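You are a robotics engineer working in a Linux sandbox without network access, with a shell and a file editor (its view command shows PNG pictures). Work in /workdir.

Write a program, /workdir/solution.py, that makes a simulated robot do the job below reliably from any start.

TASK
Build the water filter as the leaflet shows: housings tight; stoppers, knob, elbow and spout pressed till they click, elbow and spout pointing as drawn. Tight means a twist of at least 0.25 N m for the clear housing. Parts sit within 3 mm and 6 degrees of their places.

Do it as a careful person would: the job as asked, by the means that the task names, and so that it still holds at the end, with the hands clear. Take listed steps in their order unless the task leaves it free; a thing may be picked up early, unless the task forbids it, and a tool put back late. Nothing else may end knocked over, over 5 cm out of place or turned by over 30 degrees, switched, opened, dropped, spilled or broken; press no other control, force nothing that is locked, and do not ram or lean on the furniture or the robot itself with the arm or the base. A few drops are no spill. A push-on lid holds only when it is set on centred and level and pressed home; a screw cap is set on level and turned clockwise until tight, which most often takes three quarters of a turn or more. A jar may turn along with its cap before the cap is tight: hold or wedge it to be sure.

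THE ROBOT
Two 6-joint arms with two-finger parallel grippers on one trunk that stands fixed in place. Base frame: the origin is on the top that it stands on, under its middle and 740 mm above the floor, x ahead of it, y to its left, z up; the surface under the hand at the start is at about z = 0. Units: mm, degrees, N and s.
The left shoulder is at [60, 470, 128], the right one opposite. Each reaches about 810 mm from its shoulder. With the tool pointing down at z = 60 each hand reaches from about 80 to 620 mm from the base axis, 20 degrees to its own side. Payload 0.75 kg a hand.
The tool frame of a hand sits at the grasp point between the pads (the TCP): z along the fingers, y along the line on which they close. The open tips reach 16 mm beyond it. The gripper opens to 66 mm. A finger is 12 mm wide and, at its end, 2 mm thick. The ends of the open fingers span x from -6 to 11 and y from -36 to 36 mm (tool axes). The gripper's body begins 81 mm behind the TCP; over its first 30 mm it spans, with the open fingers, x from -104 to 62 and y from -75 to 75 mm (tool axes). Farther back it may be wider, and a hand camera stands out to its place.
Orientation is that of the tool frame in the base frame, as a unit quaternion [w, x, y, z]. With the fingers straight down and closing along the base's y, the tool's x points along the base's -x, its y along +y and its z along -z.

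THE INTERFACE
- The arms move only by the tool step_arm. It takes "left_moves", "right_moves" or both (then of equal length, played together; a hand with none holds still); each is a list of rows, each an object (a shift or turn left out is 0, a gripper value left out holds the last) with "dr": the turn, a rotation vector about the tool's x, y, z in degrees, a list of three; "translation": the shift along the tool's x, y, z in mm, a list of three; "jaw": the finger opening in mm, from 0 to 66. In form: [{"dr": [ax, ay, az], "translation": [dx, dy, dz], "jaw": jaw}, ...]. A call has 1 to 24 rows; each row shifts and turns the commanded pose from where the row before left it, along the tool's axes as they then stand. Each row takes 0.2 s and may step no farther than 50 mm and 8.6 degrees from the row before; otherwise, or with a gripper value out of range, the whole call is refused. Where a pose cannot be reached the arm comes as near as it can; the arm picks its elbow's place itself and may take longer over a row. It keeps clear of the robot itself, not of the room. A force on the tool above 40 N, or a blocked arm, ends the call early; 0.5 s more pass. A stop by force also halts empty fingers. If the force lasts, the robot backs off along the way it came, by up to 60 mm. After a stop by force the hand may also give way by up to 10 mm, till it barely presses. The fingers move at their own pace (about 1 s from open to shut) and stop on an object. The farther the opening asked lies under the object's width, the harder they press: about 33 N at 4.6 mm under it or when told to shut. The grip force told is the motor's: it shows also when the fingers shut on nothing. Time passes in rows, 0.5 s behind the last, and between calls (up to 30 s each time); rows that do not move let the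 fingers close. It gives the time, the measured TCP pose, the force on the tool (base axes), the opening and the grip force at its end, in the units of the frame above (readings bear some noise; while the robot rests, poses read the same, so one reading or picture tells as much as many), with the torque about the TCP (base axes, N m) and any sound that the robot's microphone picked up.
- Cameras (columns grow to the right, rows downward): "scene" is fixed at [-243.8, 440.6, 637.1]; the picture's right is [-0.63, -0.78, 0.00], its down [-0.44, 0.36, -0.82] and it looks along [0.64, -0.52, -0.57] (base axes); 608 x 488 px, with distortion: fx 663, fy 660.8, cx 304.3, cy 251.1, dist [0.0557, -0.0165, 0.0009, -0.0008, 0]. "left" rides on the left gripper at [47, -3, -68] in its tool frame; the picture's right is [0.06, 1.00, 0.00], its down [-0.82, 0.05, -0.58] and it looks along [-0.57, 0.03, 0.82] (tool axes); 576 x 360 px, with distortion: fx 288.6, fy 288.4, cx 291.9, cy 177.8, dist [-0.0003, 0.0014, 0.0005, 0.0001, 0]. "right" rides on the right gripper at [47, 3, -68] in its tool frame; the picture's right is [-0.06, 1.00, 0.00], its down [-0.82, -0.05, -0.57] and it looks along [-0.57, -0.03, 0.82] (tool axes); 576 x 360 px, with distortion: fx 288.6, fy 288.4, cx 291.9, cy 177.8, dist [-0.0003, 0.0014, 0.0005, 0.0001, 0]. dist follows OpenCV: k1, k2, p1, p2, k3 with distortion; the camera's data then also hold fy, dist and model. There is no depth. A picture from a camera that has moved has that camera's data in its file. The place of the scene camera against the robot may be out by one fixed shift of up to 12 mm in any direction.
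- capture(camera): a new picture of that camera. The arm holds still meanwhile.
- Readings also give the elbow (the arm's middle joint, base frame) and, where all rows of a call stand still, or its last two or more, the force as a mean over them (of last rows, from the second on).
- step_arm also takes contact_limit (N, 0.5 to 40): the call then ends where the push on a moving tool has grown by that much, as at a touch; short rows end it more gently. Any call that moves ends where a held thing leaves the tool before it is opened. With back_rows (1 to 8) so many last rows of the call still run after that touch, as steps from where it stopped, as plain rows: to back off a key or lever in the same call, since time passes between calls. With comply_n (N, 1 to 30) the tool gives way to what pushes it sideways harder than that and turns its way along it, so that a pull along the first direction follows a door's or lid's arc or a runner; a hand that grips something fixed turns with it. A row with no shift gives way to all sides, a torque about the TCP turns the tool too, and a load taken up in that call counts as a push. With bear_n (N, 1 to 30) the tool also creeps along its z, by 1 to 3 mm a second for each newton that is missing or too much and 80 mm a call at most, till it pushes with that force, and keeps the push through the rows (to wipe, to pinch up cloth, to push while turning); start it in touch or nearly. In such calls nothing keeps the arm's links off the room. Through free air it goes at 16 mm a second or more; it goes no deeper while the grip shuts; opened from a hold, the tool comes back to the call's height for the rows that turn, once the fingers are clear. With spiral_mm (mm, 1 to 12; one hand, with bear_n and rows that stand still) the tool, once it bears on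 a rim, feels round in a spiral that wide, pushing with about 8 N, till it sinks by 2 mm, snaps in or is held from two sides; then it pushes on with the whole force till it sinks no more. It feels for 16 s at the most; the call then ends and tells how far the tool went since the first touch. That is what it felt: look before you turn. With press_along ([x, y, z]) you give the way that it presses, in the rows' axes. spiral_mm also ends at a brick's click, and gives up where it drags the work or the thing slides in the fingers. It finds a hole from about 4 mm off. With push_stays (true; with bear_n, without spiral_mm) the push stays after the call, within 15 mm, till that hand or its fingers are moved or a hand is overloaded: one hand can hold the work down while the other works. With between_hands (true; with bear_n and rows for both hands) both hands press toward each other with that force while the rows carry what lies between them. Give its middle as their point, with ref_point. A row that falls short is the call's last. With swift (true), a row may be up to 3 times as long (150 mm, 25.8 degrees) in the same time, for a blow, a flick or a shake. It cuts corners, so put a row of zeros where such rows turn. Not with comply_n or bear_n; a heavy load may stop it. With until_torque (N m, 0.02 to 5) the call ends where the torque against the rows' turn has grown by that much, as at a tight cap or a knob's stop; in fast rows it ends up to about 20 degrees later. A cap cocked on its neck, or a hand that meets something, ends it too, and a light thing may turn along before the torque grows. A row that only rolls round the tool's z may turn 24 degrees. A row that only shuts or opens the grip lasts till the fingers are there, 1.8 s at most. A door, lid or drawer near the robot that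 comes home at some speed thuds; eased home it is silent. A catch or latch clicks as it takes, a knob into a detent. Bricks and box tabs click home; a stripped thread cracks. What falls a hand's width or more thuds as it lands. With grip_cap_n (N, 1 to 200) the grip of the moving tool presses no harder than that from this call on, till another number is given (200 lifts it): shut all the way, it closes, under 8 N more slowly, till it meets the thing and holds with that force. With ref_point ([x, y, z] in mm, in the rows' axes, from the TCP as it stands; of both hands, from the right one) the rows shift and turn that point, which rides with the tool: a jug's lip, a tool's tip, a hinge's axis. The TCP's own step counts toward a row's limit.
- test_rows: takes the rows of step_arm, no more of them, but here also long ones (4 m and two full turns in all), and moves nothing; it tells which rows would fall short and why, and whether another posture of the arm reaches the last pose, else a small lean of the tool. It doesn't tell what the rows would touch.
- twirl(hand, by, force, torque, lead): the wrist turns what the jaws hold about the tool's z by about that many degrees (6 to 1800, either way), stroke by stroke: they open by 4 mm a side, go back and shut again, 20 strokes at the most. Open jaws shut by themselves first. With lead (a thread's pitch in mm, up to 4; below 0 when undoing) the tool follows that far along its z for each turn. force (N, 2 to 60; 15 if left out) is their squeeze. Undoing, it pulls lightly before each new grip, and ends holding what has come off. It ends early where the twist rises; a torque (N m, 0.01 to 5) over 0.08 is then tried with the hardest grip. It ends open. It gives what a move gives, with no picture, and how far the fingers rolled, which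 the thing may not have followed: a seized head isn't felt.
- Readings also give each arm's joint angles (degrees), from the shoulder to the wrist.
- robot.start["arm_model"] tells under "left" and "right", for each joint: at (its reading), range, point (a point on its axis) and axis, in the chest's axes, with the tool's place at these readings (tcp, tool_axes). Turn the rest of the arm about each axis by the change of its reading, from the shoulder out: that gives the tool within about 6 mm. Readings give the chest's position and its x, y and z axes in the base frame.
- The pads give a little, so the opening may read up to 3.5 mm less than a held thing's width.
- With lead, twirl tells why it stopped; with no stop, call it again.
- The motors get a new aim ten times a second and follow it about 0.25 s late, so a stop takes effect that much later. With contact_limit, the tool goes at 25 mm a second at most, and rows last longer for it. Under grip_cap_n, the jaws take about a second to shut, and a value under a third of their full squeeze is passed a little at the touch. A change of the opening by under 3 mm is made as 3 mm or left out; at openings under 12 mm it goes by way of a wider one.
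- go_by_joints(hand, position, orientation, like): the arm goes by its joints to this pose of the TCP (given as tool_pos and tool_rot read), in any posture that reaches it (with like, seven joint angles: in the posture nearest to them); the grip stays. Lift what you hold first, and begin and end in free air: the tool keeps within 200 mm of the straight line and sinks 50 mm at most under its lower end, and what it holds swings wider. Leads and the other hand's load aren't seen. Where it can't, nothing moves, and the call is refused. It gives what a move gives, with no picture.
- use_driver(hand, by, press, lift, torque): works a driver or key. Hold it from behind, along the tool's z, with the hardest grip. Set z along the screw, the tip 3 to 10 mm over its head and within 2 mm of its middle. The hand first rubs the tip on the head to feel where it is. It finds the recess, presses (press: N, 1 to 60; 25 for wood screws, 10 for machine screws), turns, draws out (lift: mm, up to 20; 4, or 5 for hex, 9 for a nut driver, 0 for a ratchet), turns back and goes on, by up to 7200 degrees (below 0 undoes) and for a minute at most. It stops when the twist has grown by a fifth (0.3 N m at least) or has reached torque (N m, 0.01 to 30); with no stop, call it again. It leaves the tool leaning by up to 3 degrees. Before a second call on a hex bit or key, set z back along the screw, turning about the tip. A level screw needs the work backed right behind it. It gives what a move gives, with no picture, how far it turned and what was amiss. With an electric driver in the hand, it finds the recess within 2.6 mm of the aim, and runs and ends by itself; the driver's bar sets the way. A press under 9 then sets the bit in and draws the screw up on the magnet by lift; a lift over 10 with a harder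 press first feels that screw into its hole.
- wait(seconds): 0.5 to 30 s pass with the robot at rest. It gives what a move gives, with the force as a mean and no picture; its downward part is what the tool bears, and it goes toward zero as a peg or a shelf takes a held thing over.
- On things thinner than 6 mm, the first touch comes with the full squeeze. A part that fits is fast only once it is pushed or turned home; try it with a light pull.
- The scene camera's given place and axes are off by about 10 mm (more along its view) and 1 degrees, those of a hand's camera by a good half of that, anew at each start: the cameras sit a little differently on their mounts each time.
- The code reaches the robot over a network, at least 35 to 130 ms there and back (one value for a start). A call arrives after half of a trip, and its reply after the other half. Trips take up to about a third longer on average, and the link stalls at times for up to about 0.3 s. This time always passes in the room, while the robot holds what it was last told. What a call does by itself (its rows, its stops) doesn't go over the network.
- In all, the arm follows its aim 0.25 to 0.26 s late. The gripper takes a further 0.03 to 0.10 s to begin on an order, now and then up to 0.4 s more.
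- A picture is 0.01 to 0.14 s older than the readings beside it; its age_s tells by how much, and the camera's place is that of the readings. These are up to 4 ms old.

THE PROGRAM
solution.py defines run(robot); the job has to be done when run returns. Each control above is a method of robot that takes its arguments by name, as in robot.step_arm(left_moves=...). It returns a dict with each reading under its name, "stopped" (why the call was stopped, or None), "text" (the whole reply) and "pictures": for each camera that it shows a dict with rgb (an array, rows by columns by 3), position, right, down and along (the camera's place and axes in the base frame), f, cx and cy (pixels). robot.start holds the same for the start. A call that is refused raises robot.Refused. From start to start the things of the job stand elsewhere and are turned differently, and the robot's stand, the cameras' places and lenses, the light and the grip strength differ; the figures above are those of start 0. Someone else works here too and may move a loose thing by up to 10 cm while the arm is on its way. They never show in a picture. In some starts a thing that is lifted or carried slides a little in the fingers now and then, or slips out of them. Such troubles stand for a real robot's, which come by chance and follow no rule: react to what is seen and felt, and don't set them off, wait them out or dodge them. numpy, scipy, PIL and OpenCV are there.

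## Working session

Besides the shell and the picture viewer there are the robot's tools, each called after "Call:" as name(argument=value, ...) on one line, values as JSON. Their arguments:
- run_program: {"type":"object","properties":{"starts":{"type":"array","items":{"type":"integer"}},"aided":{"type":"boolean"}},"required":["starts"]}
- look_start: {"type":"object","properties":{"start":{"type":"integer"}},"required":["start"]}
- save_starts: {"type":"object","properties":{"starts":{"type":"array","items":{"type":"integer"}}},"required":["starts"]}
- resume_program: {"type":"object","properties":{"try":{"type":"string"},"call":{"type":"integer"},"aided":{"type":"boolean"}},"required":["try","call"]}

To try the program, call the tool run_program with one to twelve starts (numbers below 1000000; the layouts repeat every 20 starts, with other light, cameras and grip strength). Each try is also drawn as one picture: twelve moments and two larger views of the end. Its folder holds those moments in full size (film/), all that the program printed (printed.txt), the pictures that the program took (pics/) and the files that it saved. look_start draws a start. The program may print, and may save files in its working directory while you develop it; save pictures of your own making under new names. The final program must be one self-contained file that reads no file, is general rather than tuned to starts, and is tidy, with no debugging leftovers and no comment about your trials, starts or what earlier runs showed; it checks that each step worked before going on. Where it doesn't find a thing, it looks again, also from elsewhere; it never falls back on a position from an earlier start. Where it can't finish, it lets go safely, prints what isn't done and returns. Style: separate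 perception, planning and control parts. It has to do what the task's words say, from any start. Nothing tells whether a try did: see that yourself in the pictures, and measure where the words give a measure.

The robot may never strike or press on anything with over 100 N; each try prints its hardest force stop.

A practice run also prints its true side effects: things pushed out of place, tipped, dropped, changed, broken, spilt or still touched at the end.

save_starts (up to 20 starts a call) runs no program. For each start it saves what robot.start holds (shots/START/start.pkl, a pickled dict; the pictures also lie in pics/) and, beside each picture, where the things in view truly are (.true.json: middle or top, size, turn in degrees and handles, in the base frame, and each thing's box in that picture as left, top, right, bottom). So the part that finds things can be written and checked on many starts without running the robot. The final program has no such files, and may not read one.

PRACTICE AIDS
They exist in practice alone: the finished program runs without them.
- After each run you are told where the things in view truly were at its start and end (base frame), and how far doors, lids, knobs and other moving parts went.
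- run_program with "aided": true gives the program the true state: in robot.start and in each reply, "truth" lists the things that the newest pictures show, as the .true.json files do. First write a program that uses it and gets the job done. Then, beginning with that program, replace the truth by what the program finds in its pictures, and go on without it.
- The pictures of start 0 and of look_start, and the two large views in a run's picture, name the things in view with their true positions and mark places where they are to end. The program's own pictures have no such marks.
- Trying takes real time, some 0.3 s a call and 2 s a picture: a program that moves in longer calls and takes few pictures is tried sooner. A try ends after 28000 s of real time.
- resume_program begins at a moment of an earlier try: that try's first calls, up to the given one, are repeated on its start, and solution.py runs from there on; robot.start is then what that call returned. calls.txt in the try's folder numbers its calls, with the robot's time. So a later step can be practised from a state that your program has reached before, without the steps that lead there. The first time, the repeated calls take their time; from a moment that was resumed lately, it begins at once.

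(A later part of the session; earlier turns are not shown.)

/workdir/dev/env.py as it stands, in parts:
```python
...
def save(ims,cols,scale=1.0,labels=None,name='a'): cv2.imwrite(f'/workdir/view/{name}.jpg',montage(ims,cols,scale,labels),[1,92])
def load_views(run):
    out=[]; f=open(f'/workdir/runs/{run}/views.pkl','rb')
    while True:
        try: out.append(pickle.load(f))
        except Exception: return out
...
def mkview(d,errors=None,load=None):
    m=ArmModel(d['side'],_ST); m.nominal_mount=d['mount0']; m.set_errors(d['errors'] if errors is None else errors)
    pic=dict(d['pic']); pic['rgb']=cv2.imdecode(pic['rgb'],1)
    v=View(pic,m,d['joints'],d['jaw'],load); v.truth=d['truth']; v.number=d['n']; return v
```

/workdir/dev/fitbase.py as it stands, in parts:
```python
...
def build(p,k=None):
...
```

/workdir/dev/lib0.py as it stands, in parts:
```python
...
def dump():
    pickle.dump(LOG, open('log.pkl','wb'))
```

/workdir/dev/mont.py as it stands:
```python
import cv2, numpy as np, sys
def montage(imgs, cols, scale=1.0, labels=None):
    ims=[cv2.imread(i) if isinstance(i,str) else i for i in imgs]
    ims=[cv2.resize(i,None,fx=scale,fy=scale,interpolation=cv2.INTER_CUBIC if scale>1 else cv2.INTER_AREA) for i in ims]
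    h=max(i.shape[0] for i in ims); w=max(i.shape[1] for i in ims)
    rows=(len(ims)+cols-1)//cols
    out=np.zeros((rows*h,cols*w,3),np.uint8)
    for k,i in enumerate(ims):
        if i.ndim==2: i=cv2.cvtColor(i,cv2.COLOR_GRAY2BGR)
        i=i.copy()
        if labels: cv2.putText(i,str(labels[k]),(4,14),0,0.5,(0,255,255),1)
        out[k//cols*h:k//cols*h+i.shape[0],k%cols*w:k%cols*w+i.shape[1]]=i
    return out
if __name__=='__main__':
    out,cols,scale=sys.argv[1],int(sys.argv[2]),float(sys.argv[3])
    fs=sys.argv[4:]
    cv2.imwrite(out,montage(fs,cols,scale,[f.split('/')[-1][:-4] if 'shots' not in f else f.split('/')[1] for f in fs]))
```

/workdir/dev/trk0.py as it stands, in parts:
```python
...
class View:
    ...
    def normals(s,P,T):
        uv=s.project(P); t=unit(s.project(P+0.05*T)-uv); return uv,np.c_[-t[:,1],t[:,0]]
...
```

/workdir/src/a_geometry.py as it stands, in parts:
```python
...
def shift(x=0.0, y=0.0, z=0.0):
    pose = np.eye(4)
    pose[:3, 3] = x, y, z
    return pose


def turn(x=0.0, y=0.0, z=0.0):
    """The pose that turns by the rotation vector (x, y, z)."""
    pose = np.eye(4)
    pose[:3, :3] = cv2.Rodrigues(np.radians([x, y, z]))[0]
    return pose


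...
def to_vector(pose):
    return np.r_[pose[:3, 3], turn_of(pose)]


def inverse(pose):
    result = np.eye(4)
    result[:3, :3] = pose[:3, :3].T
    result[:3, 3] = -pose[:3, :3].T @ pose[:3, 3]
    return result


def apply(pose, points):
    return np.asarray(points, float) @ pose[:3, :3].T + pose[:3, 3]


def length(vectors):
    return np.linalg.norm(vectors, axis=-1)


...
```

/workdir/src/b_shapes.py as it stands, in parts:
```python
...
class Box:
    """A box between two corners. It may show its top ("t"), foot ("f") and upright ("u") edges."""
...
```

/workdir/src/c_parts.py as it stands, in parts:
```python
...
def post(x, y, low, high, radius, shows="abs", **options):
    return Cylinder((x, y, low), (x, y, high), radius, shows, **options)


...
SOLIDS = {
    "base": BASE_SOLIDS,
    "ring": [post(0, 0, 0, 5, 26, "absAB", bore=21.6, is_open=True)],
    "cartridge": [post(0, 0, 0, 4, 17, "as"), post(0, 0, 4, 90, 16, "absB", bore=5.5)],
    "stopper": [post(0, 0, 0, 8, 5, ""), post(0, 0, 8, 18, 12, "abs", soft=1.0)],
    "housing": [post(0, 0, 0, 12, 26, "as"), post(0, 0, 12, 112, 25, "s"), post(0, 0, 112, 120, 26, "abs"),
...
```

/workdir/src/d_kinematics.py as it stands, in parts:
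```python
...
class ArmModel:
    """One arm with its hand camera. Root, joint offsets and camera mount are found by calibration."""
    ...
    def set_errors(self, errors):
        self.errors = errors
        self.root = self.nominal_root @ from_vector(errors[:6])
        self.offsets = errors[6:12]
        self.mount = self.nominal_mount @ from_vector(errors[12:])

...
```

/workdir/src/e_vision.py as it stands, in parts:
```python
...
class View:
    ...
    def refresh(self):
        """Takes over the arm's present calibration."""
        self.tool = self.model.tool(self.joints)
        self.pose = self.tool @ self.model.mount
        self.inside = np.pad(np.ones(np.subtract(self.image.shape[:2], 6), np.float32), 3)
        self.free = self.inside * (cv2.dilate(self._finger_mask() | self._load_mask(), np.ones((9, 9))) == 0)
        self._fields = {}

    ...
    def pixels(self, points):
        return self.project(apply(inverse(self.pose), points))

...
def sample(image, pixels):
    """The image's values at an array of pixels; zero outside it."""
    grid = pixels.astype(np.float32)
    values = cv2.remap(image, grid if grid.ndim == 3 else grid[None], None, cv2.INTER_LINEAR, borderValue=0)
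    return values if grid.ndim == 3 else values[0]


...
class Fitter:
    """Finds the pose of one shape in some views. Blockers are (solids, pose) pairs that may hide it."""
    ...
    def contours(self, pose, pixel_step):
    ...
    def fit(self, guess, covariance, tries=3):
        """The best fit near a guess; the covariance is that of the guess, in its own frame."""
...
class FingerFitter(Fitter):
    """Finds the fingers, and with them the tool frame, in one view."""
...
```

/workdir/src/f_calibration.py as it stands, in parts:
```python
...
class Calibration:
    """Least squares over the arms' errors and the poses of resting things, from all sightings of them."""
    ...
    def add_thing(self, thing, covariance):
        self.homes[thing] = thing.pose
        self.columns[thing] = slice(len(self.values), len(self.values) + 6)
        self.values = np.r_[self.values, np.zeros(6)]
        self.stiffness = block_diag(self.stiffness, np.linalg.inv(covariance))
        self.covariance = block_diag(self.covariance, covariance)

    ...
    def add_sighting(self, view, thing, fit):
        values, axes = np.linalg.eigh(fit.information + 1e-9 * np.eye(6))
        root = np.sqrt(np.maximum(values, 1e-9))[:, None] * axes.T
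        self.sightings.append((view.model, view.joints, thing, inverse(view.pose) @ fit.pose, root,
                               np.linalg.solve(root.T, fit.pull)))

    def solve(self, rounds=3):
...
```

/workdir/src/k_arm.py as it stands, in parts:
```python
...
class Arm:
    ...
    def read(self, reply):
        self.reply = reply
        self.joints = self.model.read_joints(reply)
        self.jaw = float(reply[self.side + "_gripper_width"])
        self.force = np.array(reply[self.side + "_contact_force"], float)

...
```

View /workdir/view/a.jpg

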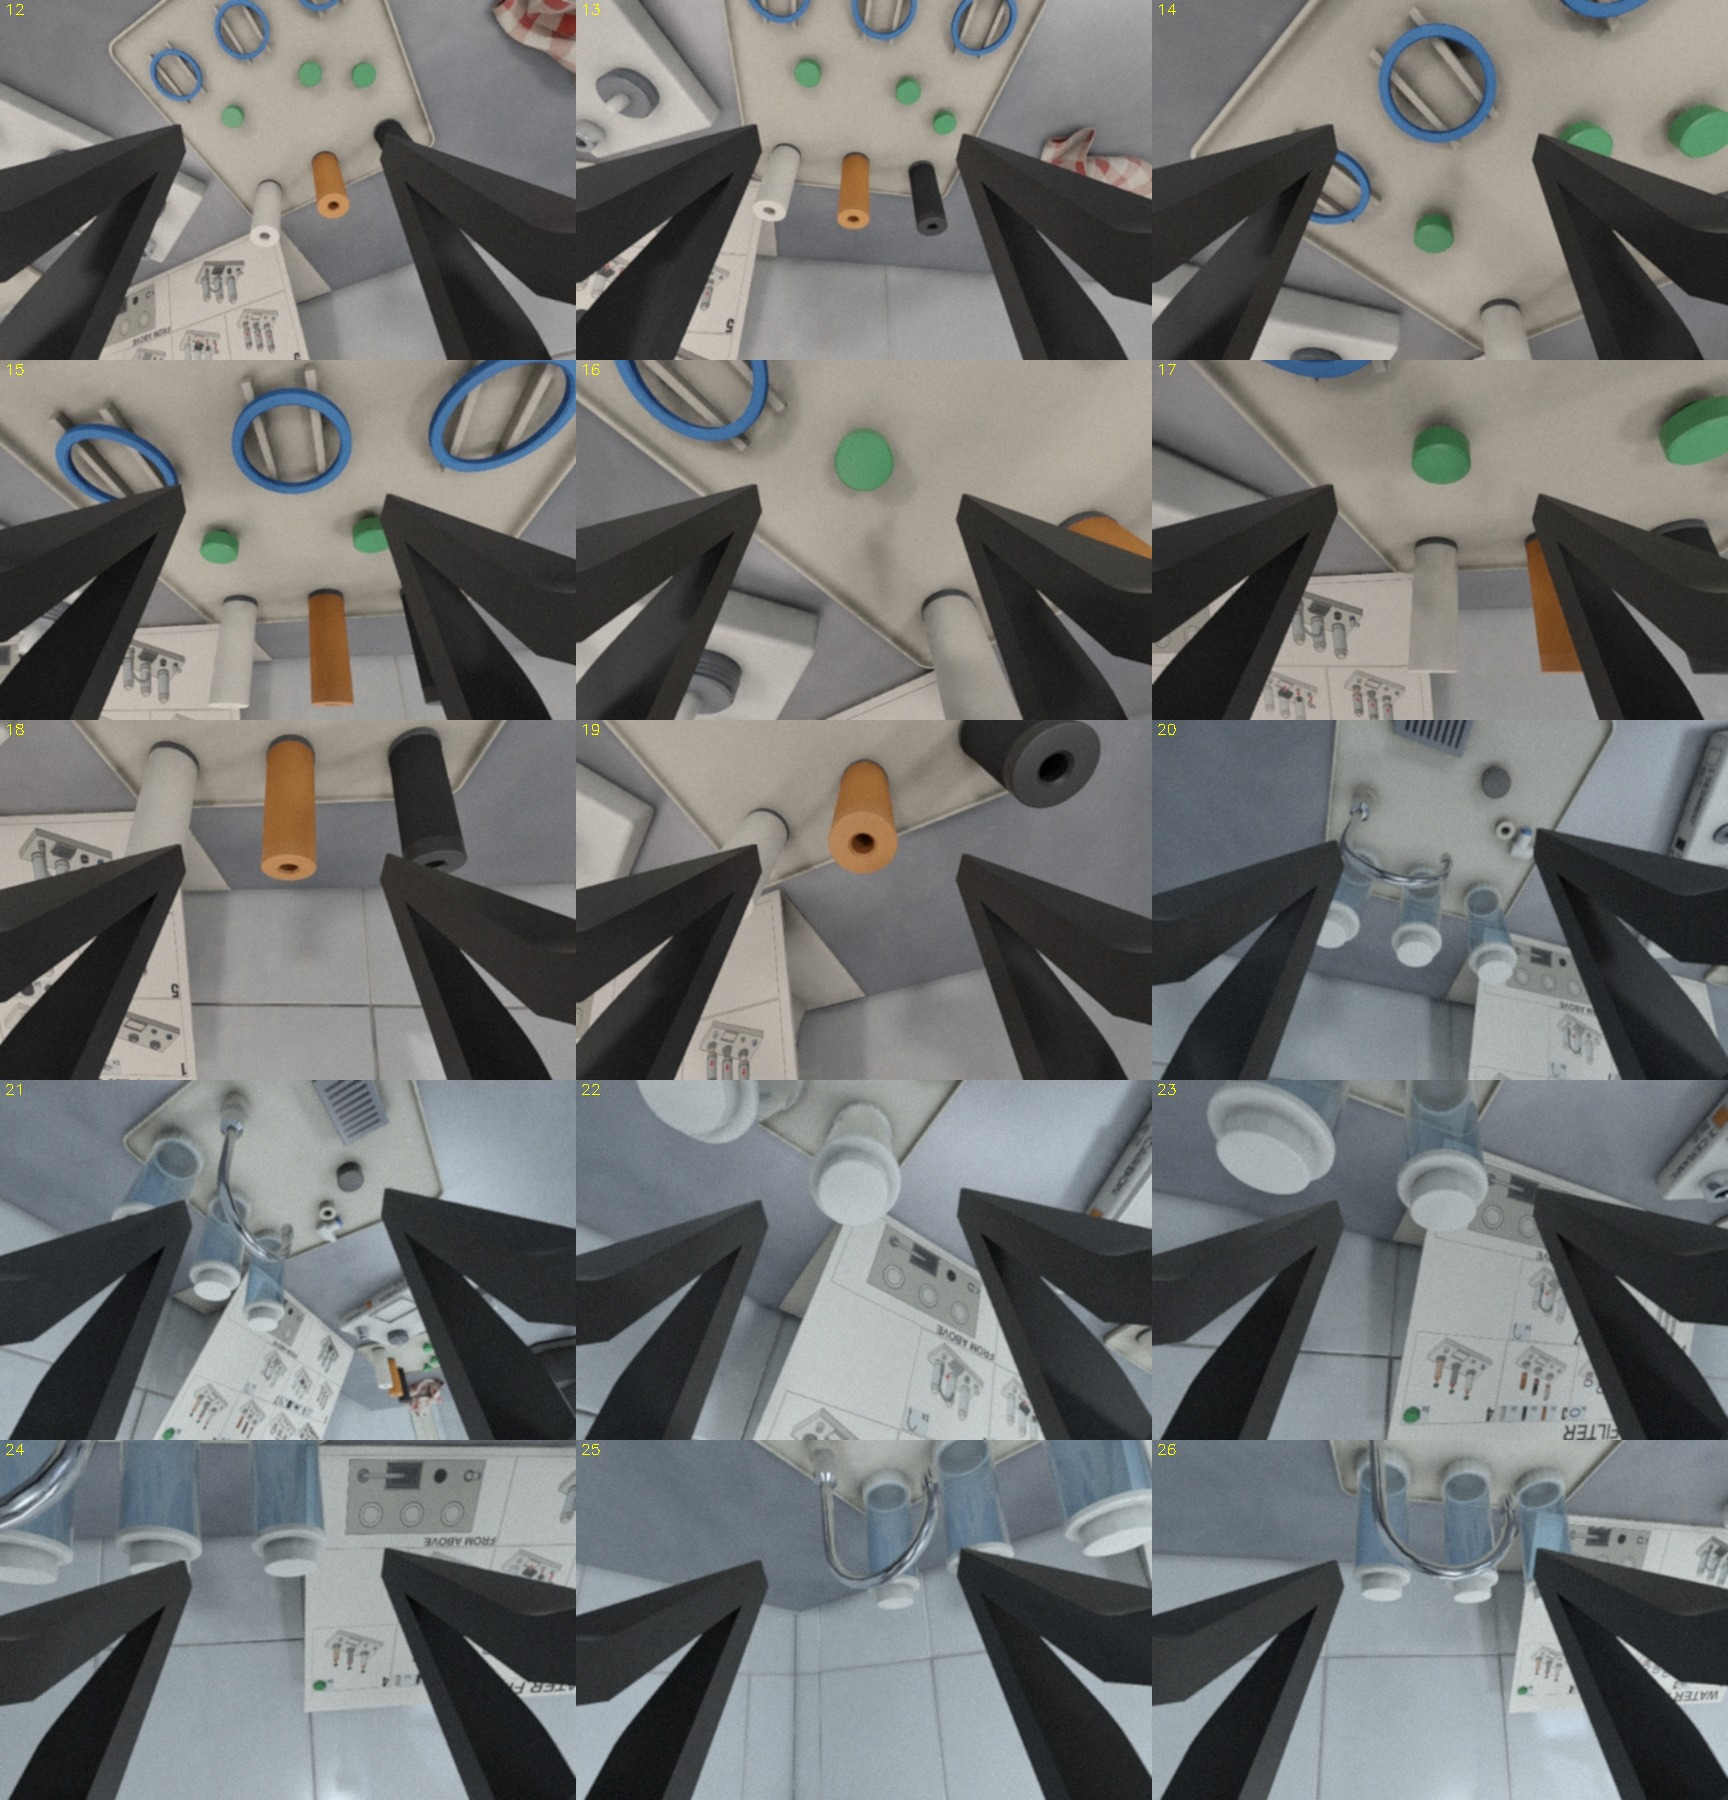

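View /workdir/view/b.jpg

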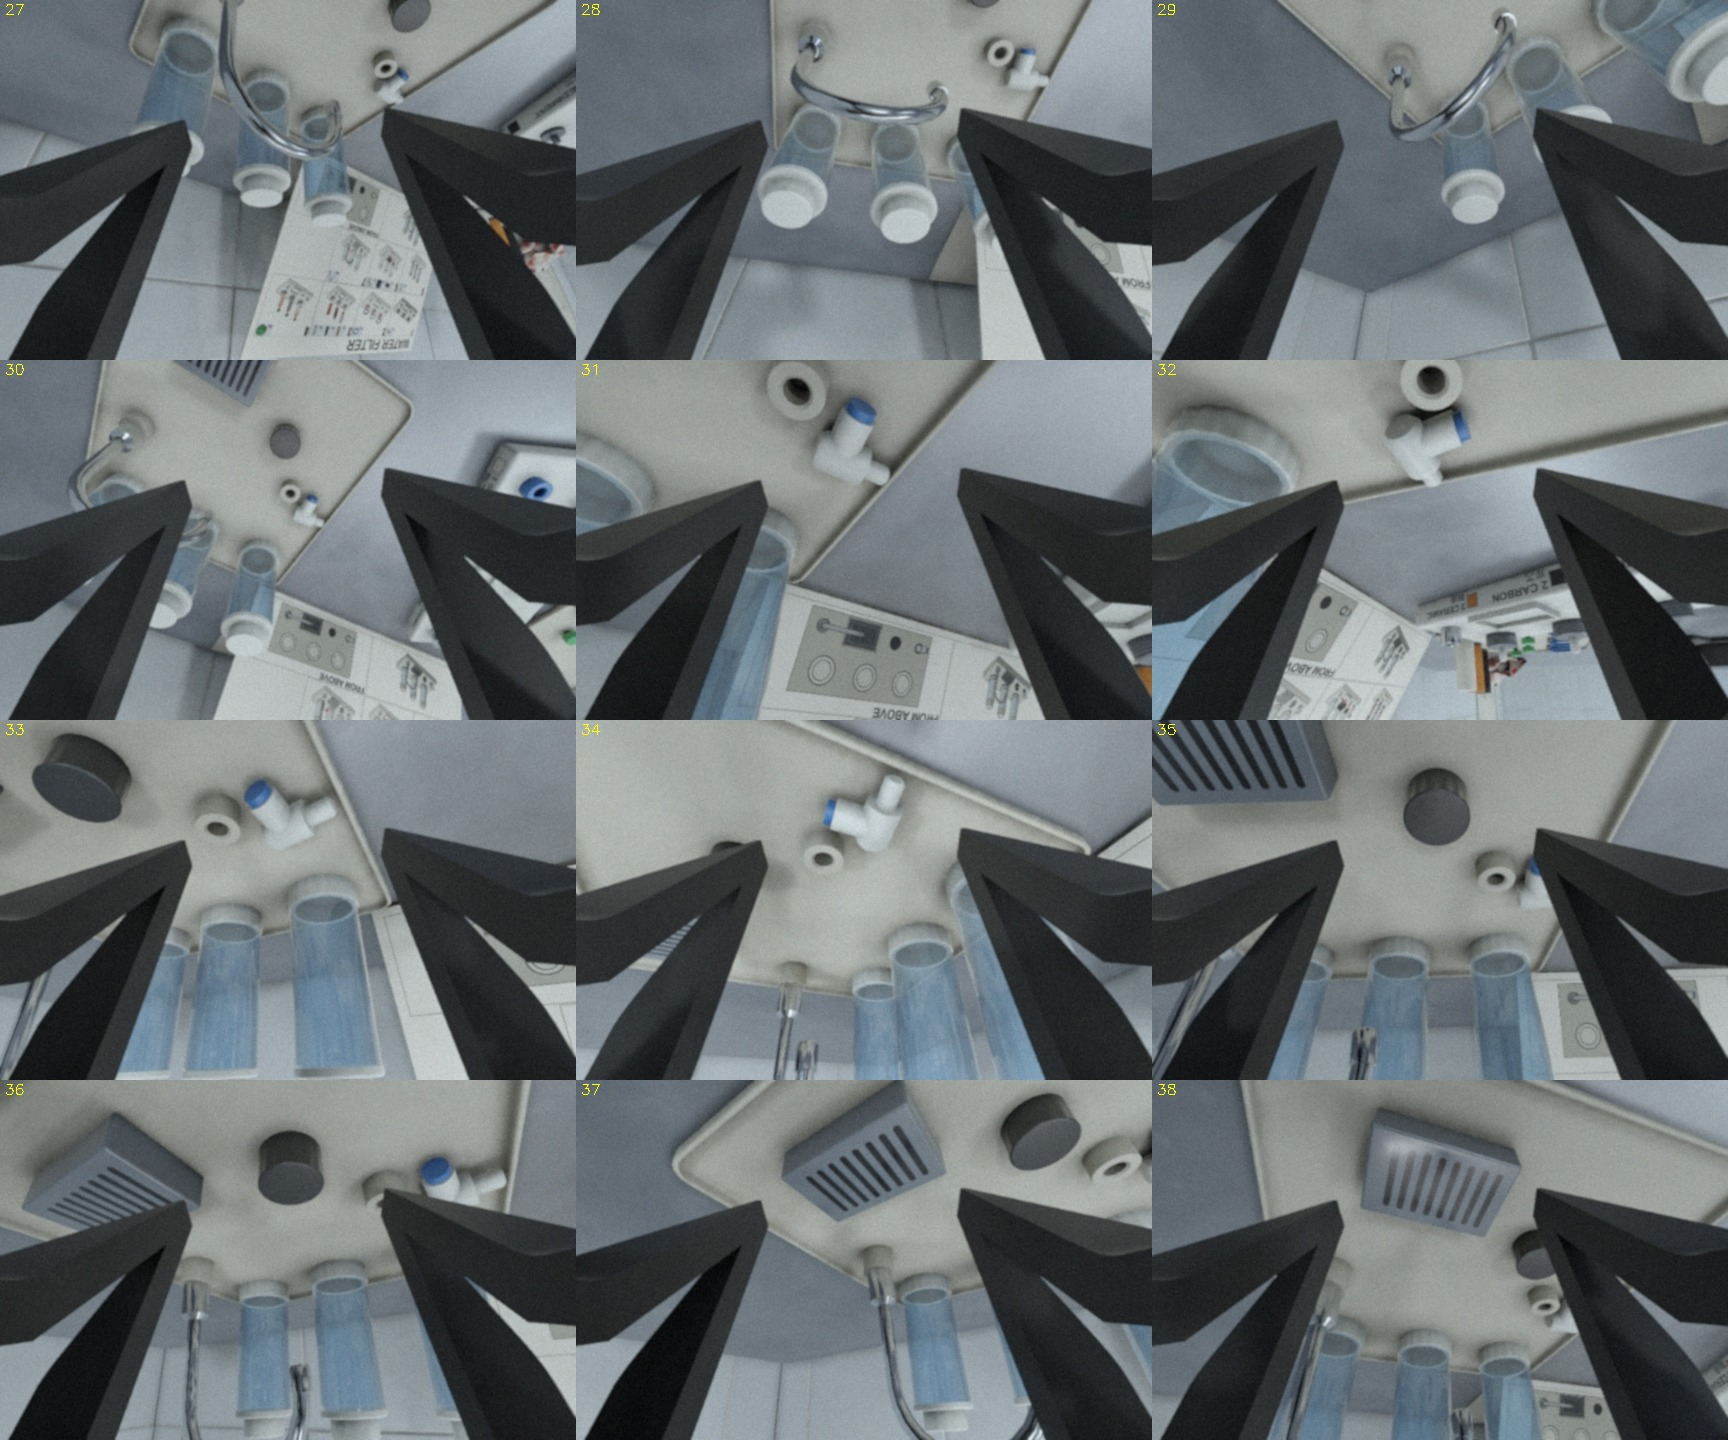

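```bash
cd /workdir
cat >> dev/env.py <<'E'
def crop(v,items,centre,size,out=400,step=3,in_hand=False,flip=True):
    c=v.pixels(np.array([centre],float))[0]; d=apply(inverse(v.pose),centre)[2]; half=size/2*v.focal[0]/d; s=out/(2*half)
    sg=-1 if flip else 1
    M=np.array([[sg*s,0,out/2-sg*s*c[0]],[0,sg*s,out/2-sg*s*c[1]]])
    im=cv2.warpAffine(np.clip(v.image[:,:,::-1],0,255).astype(np.uint8),M,(out,out),flags=cv2.INTER_CUBIC)
    for it in items:
        for k in Fitter([v],it[0],in_hand=in_hand).contours(it[1],step):
            for u in k.pixels@M[:,:2].T+M[:,2]: cv2.circle(im,tuple(np.round(u*16).astype(int).tolist()),14,it[2] if len(it)>2 else (0,0,255),-1,cv2.LINE_AA,4)
    return im
def strength(v,solids,T,px=1.5,blockers=()):
    cs=Fitter([v],solids,blockers).contours(T,px)
    if not cs: return np.zeros(0)
    c=cs[0]; return length(sample(v.slope_x,c.pixels)*c.normals[:,:1]+sample(v.slope_y,c.pixels)*c.normals[:,1:])
def tune(par,build,vts,keys,span=1.5,N=9):
    for k in keys:
        ds=np.linspace(-span,span,N); sc=[]
        for d in ds:
            S=build({**par,k:par[k]+d}); sc.append(np.mean(np.sqrt(np.concatenate([strength(v,S,T) for v,T in vts]))))
        i=int(np.clip(np.argmax(sc),1,N-2)); l,m,r=sc[i-1:i+2]
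        par[k]=round(float(par[k]+ds[i]+np.clip(0.5*(l-r)/min(l-2*m+r,-1e-9),-1,1)*(ds[1]-ds[0])),2)
    return par
E
cat > /tmp/a.py <<'E'
exec(open('/workdir/dev/env.py').read())
D=load_views('009_start11'); V={d['n']:mkview(d) for d in D[12:]}
for t in D[31]['truth']+D[25]['truth']+D[12]['truth']+D[20]['truth']:
    if any(k in t['name'] for k in('elbow','spout','tray')): print(t)
ims=[]
for k,c,h,s,vs in (('ring',(266,290,11),3,90,(14,15)),('stopper',(331,231,4),9,45,(16,17)),('cartridge',(443,290,4),45,120,(18,19)),('housing',(446,-266,4),80,150,(23,24,30,33)),('knob',(298,-312,4),9,55,(35,36)),('catcher',(263,-390,4),10,110,(37,38))):
    for n in vs: ims.append(crop(V[n],[(SOLIDS[k],shift(*c)@turn(z=90))],np.add(c,(0,0,h)),s,step=4))
ims.append(crop(V[25],[],(360,-394,80),190)); ims.append(crop(V[36],[],(360,-410,60),150))
save(ims,4)
E
python3 /tmp/a.py
```

```text
{'name': 'inlet elbow', 'centre': [353.0, -245.0, 12.0], 'size': [35.0, 18.0, 37.0], 'yaw': 6.0, 'tilt': 90, 'foot_top_z': [2.0, 23.0]}
{'name': 'inlet elbow', 'centre': [353.0, -245.0, 12.0], 'size': [35.0, 18.0, 37.0], 'yaw': 6.0, 'tilt': 90, 'foot_top_z': [2.0, 23.0]}
{'name': 'inlet elbow', 'centre': [353.0, -245.0, 12.0], 'size': [35.0, 18.0, 37.0], 'yaw': 6.0, 'tilt': 90, 'foot_top_z': [2.0, 23.0]}
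{'name': 'inlet elbow', 'centre': [353.0, -245.0, 12.0], 'size': [35.0, 18.0, 37.0], 'yaw': 6.0, 'tilt': 90, 'foot_top_z': [2.0, 23.0]}
```

View /workdir/view/a.jpg

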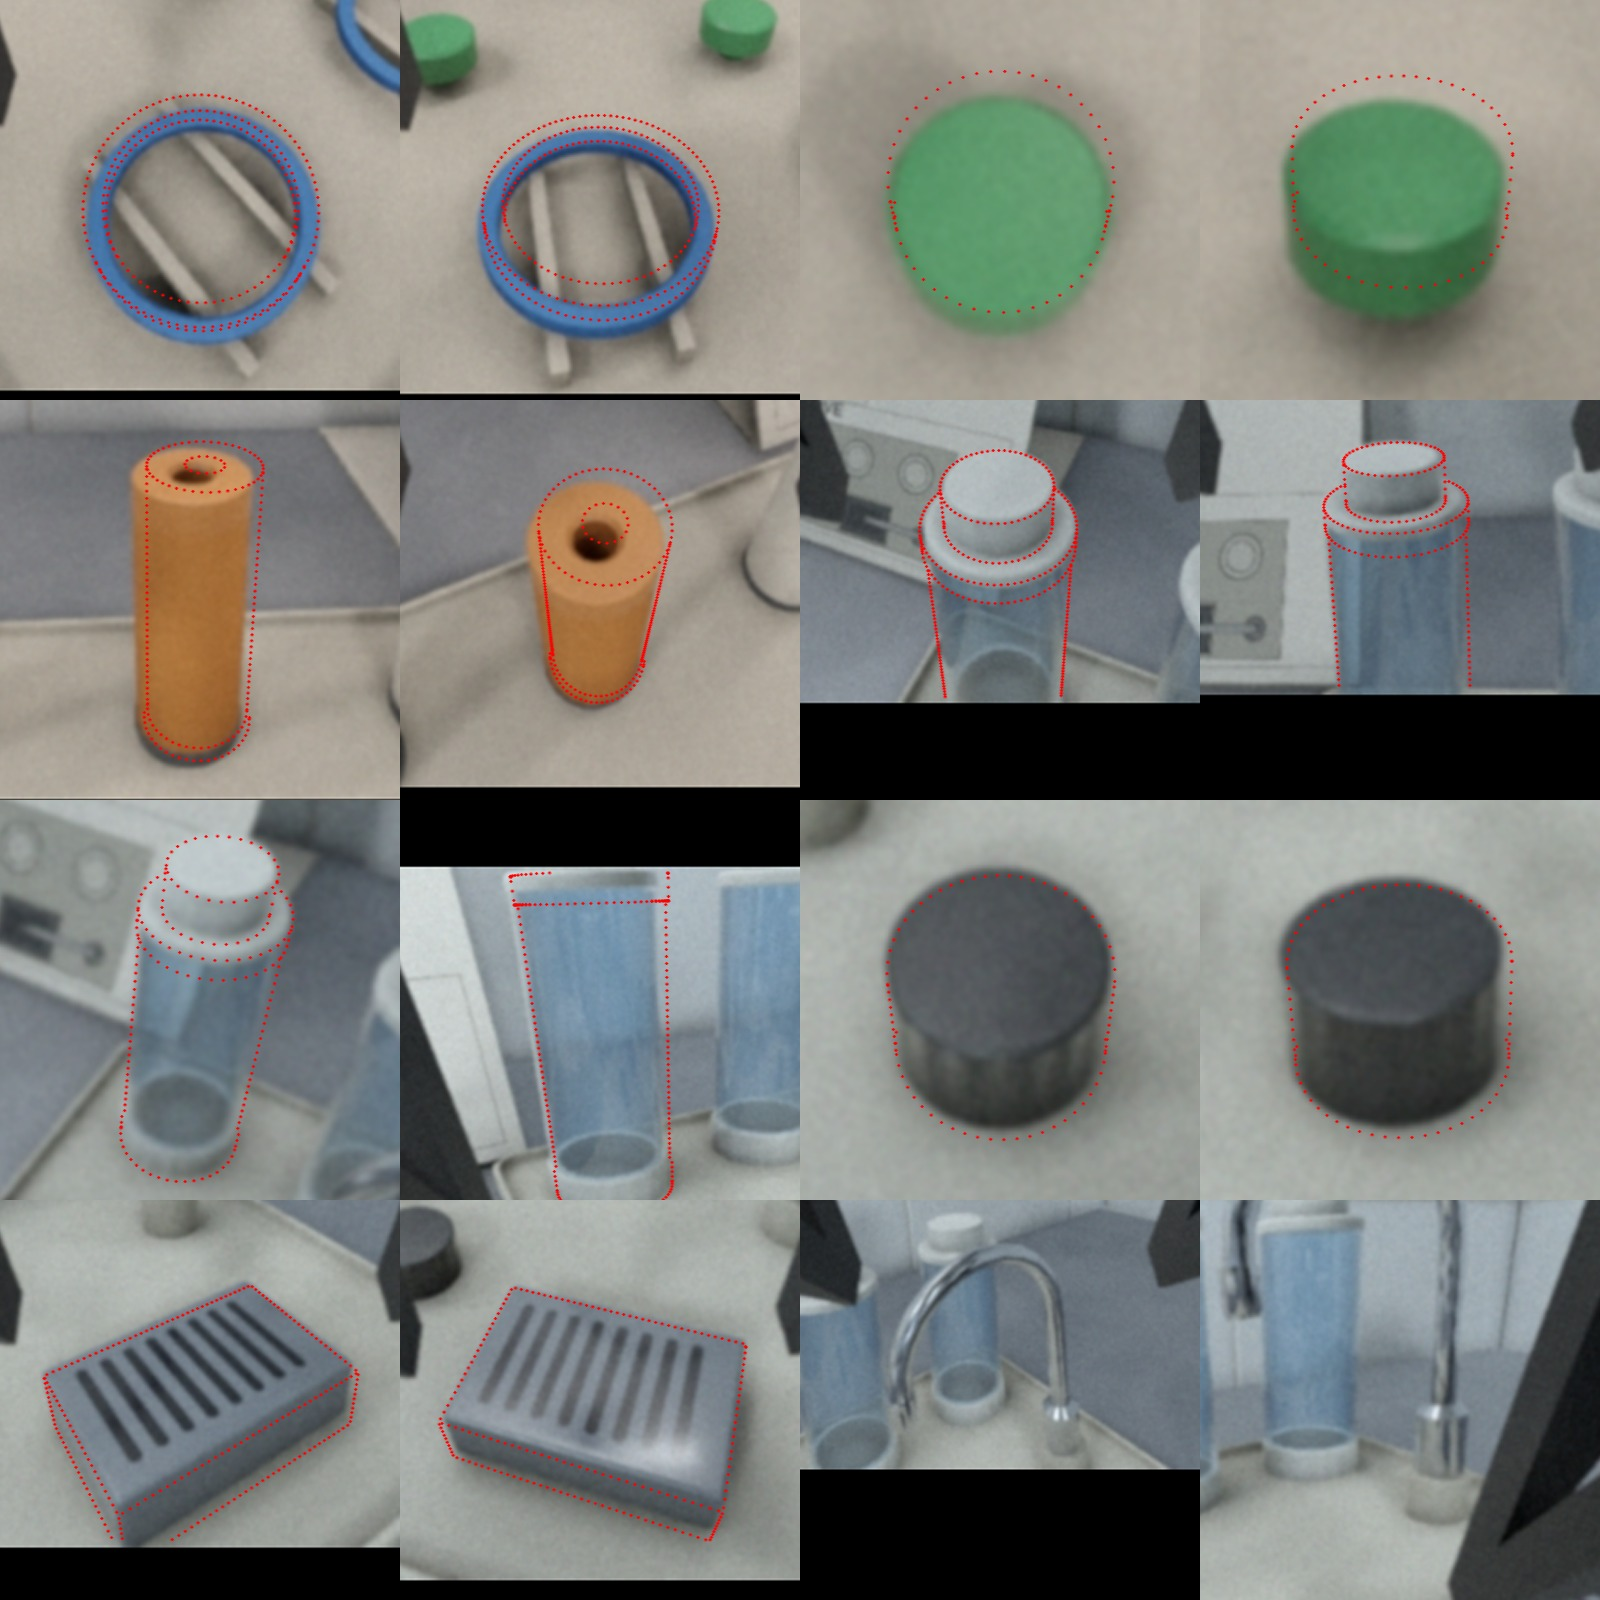

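```bash
cd /workdir && cat > dev/geo.py <<'E'
exec(open('/workdir/dev/env.py').read())
class Th:
    def __init__(s,k,pose): s.k=k; s.pose=pose
D=load_views('009_start11'); cal,bp=pickle.load(open('/workdir/runs/009_start11/cal.pkl','rb'))
M={}
for s,(e,m0) in zip(('left','right'),cal):
    m=ArmModel(s,_ST); m.nominal_mount=m0; m.set_errors(np.zeros(18)); M[s]=m
C=Calibration([M['left'],M['right']]); C.values=np.r_[cal[0][0],cal[1][0]]
for s,(e,m0) in zip(('left','right'),cal): M[s].set_errors(e)
V={}
for d in D: v=mkview(d); v.model=M[d['side']]; v.refresh(); V[d['n']]=v
SOLIDS['housing']=[post(0,0,0,14,26,'as'),post(0,0,14,116,24.5,'s'),post(0,0,116,120,26,'abs'),post(0,0,120,136,18,'abs')]
TH=[Th('base',bp)]+[Th('ring',shift(266,y,11)) for y in (206,290,374)]+[Th('cartridge',shift(443,y,4)) for y in (206,290,374)]+[Th('stopper',shift(*p,4)) for p in ((363,374),(334,327),(331,231))]+[Th('housing',shift(446,y,4)) for y in (-266,-350,-434)]+[Th('knob',shift(298,-312,4)),Th('catcher',shift(263,-390,4)@turn(z=90))]
for t in TH: C.add_thing(t,np.diag([.3,.3,.3 if t.k=='ring' else .1,.02,.02,.3])**2)
for rnd in range(2):
  old=C.sightings; new=[]
  for n,v in V.items():
    v.refresh(); C.sightings=new
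    if n%3==0: C.add_sighting(v,None,FingerFitter(v).fit(v.tool,np.diag([1,1,1,.3,.3,.3])**2))
    for t in TH:
        if t.k=='base' and n>11: continue
        if length(t.pose[:3,3]-v.pose[:3,3])>380: continue
        f=Fitter([v],SOLIDS[t.k],[(SOLIDS[o.k],o.pose) for o in TH if o is not t]).fit(t.pose,np.diag([1.5,1.5,1.5,.3,.3,.3])**2/(1+3*rnd))
        if f.score>.55 and f.count>30: C.add_sighting(v,t,f)
  C.solve(); print(len(new),M['left'].errors,M['right'].errors)
pickle.dump(({s:M[s].errors for s in M},[(t.k,t.pose) for t in TH]),open('/tmp/geo.pkl','wb'))
for t in TH: print(t.k,to_vector(t.pose))
E
time python3 dev/geo.py
cat > /tmp/a.py <<'E'
exec(open('/workdir/dev/env.py').read())
E,TH=pickle.load(open('/tmp/geo.pkl','rb'))
D=load_views('009_start11'); V={d['n']:mkview(d,E[d['side']]) for d in D}
def vts(k,far=260): return [(v,T) for kk,T in TH if kk==k for v in V.values() if length(T[:3,3]+[0,0,50*(k in('housing','cartridge'))]-v.pose[:3,3])<far and len(strength(v,SOLIDS[k],T))>40]
B={'ring':(dict(r=26,b=21.6,z0=0,z1=5),lambda p:[post(0,0,p['z0'],p['z1'],p['r'],'absAB',bore=p['b'],is_open=True)]),
'stopper':(dict(r=12,z0=8,z1=18),lambda p:[post(0,0,p['z0'],p['z1'],p['r'],'abs',soft=1)]),
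'cartridge':(dict(r0=17,z0=0,h=4,r=16,z1=90,b=5.5),lambda p:[post(0,0,p['z0'],p['h'],p['r0'],'as'),post(0,0,p['h'],p['z1'],p['r'],'absB',bore=p['b'])]),
'housing':(dict(r0=26,z0=0,h=14,r=24.5,l0=116,l1=120,rl=26,rk=18,z1=136),lambda p:[post(0,0,p['z0'],p['h'],p['r0'],'as'),post(0,0,p['h'],p['l0'],p['r'],'as'),post(0,0,p['l0'],p['l1'],p['rl'],'abs'),post(0,0,p['l1'],p['z1'],p['rk'],'abs')]),
'knob':(dict(r=15,r0=14.5,z0=0,z1=18),lambda p:[post(0,0,p['z0'],16,p['r0'],'as'),post(0,0,16,p['z1'],p['r'],'b',soft=.7)]),
'catcher':(dict(x=35,y=23,z0=0,z1=20,s=2),lambda p:[Box((-p['x'],-p['y'],p['z0']),(p['x'],p['y'],p['z1']),soft=max(p['s'],.1))])}
for k,(p,b) in B.items():
    w=vts(k)
    for sp in (1.6,.8): p=tune(p,b,w,list(p),sp)
    print(k,len(w),p)
save([crop(V[n],[],(353,-247,12),70) for n in (31,32,33,34,36)]+[crop(V[n],[],(360,-436,30),80) for n in (25,34,36,37,38)]+[crop(V[n],[],(360,-350,85),70) for n in (29,35,36)]+[crop(V[15],[],(331,231,10),45),crop(V[15],[],(334,327,10),45),crop(V[17],[],(334,327,10),45)],4)
E
python3 /tmp/a.py
```

```text
113 [ 8.28  6.63 -1.84 -0.98  0.16  0.24  1.49  0.33 -0.63 -5.27  3.16  0.92  2.62  0.1  -0.81  0.43  0.06  0.47] [-2.09  3.15  1.   -0.14 -0.84  0.16  0.99  1.02 -0.08 -3.82 -0.41  0.12  2.84  3.77 -4.01 -0.04 -0.22 -0.09]
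113 [ 8.45  6.78 -1.33 -1.1   0.11  0.24  1.47  0.55 -0.66 -5.27  3.17  0.92  2.63  0.15 -0.82  0.46  0.06  0.47] [-2.13  3.43  0.84 -0.3  -0.79  0.16  0.99  0.79 -0.02 -3.83 -0.43  0.17  2.82  3.78 -4.01 -0.04 -0.21 -0.09]
base [292.81   6.33   0.08   0.03   0.    25.39]
ring [265.78 206.    10.72  -0.    -0.     0.  ]
ring [265.97 290.31  10.74  -0.     0.     0.  ]
ring [266.03 374.5   10.88  -0.     0.     0.  ]
cartridge [443.33 205.77   4.09   0.     0.    -0.  ]
cartridge [443.07 290.26   4.    -0.01  -0.     0.  ]
cartridge [442.93 374.13   4.01  -0.    -0.    -0.  ]
stopper [362.96 374.1    3.99  -0.     0.     0.  ]
stopper [333.87 327.33   3.98  -0.     0.     0.  ]
stopper [331.   231.02   3.95   0.     0.     0.  ]
housing [ 446.51 -265.63    4.01   -0.01    0.01   -0.  ]
housing [ 446.18 -350.09    4.04   -0.      0.      0.  ]
housing [ 445.93 -434.6     4.      0.01    0.     -0.  ]
knob [ 297.84 -312.05    4.      0.      0.      0.  ]
catcher [ 262.77 -390.45    3.93    0.     -0.     89.95]
ring 8 {'r': 25.99, 'b': 21.5, 'z0': 1.11, 'z1': 4.7}
stopper 8 {'r': 11.87, 'z0': 7.71, 'z1': 17.68}
cartridge 12 {'r0': 16.83, 'z0': -0.04, 'h': 5.13, 'r': 16.29, 'z1': 89.13, 'b': 5.41}
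housing 16 {'r0': 25.88, 'z0': -0.21, 'h': 13.91, 'r': 24.17, 'l0': 116.66, 'l1': 120.35, 'rl': 25.56, 'rk': 17.72, 'z1': 135.88}
knob 5 {'r': 14.98, 'r0': 14.65, 'z0': -0.14, 'z1': 18.01}
catcher 4 {'x': 35.35, 'y': 23.29, 'z0': 0.12, 'z1': 20.38, 's': 2.15}
real	0m14.261s
user	0m13.705s
sys	0m0.612s
```

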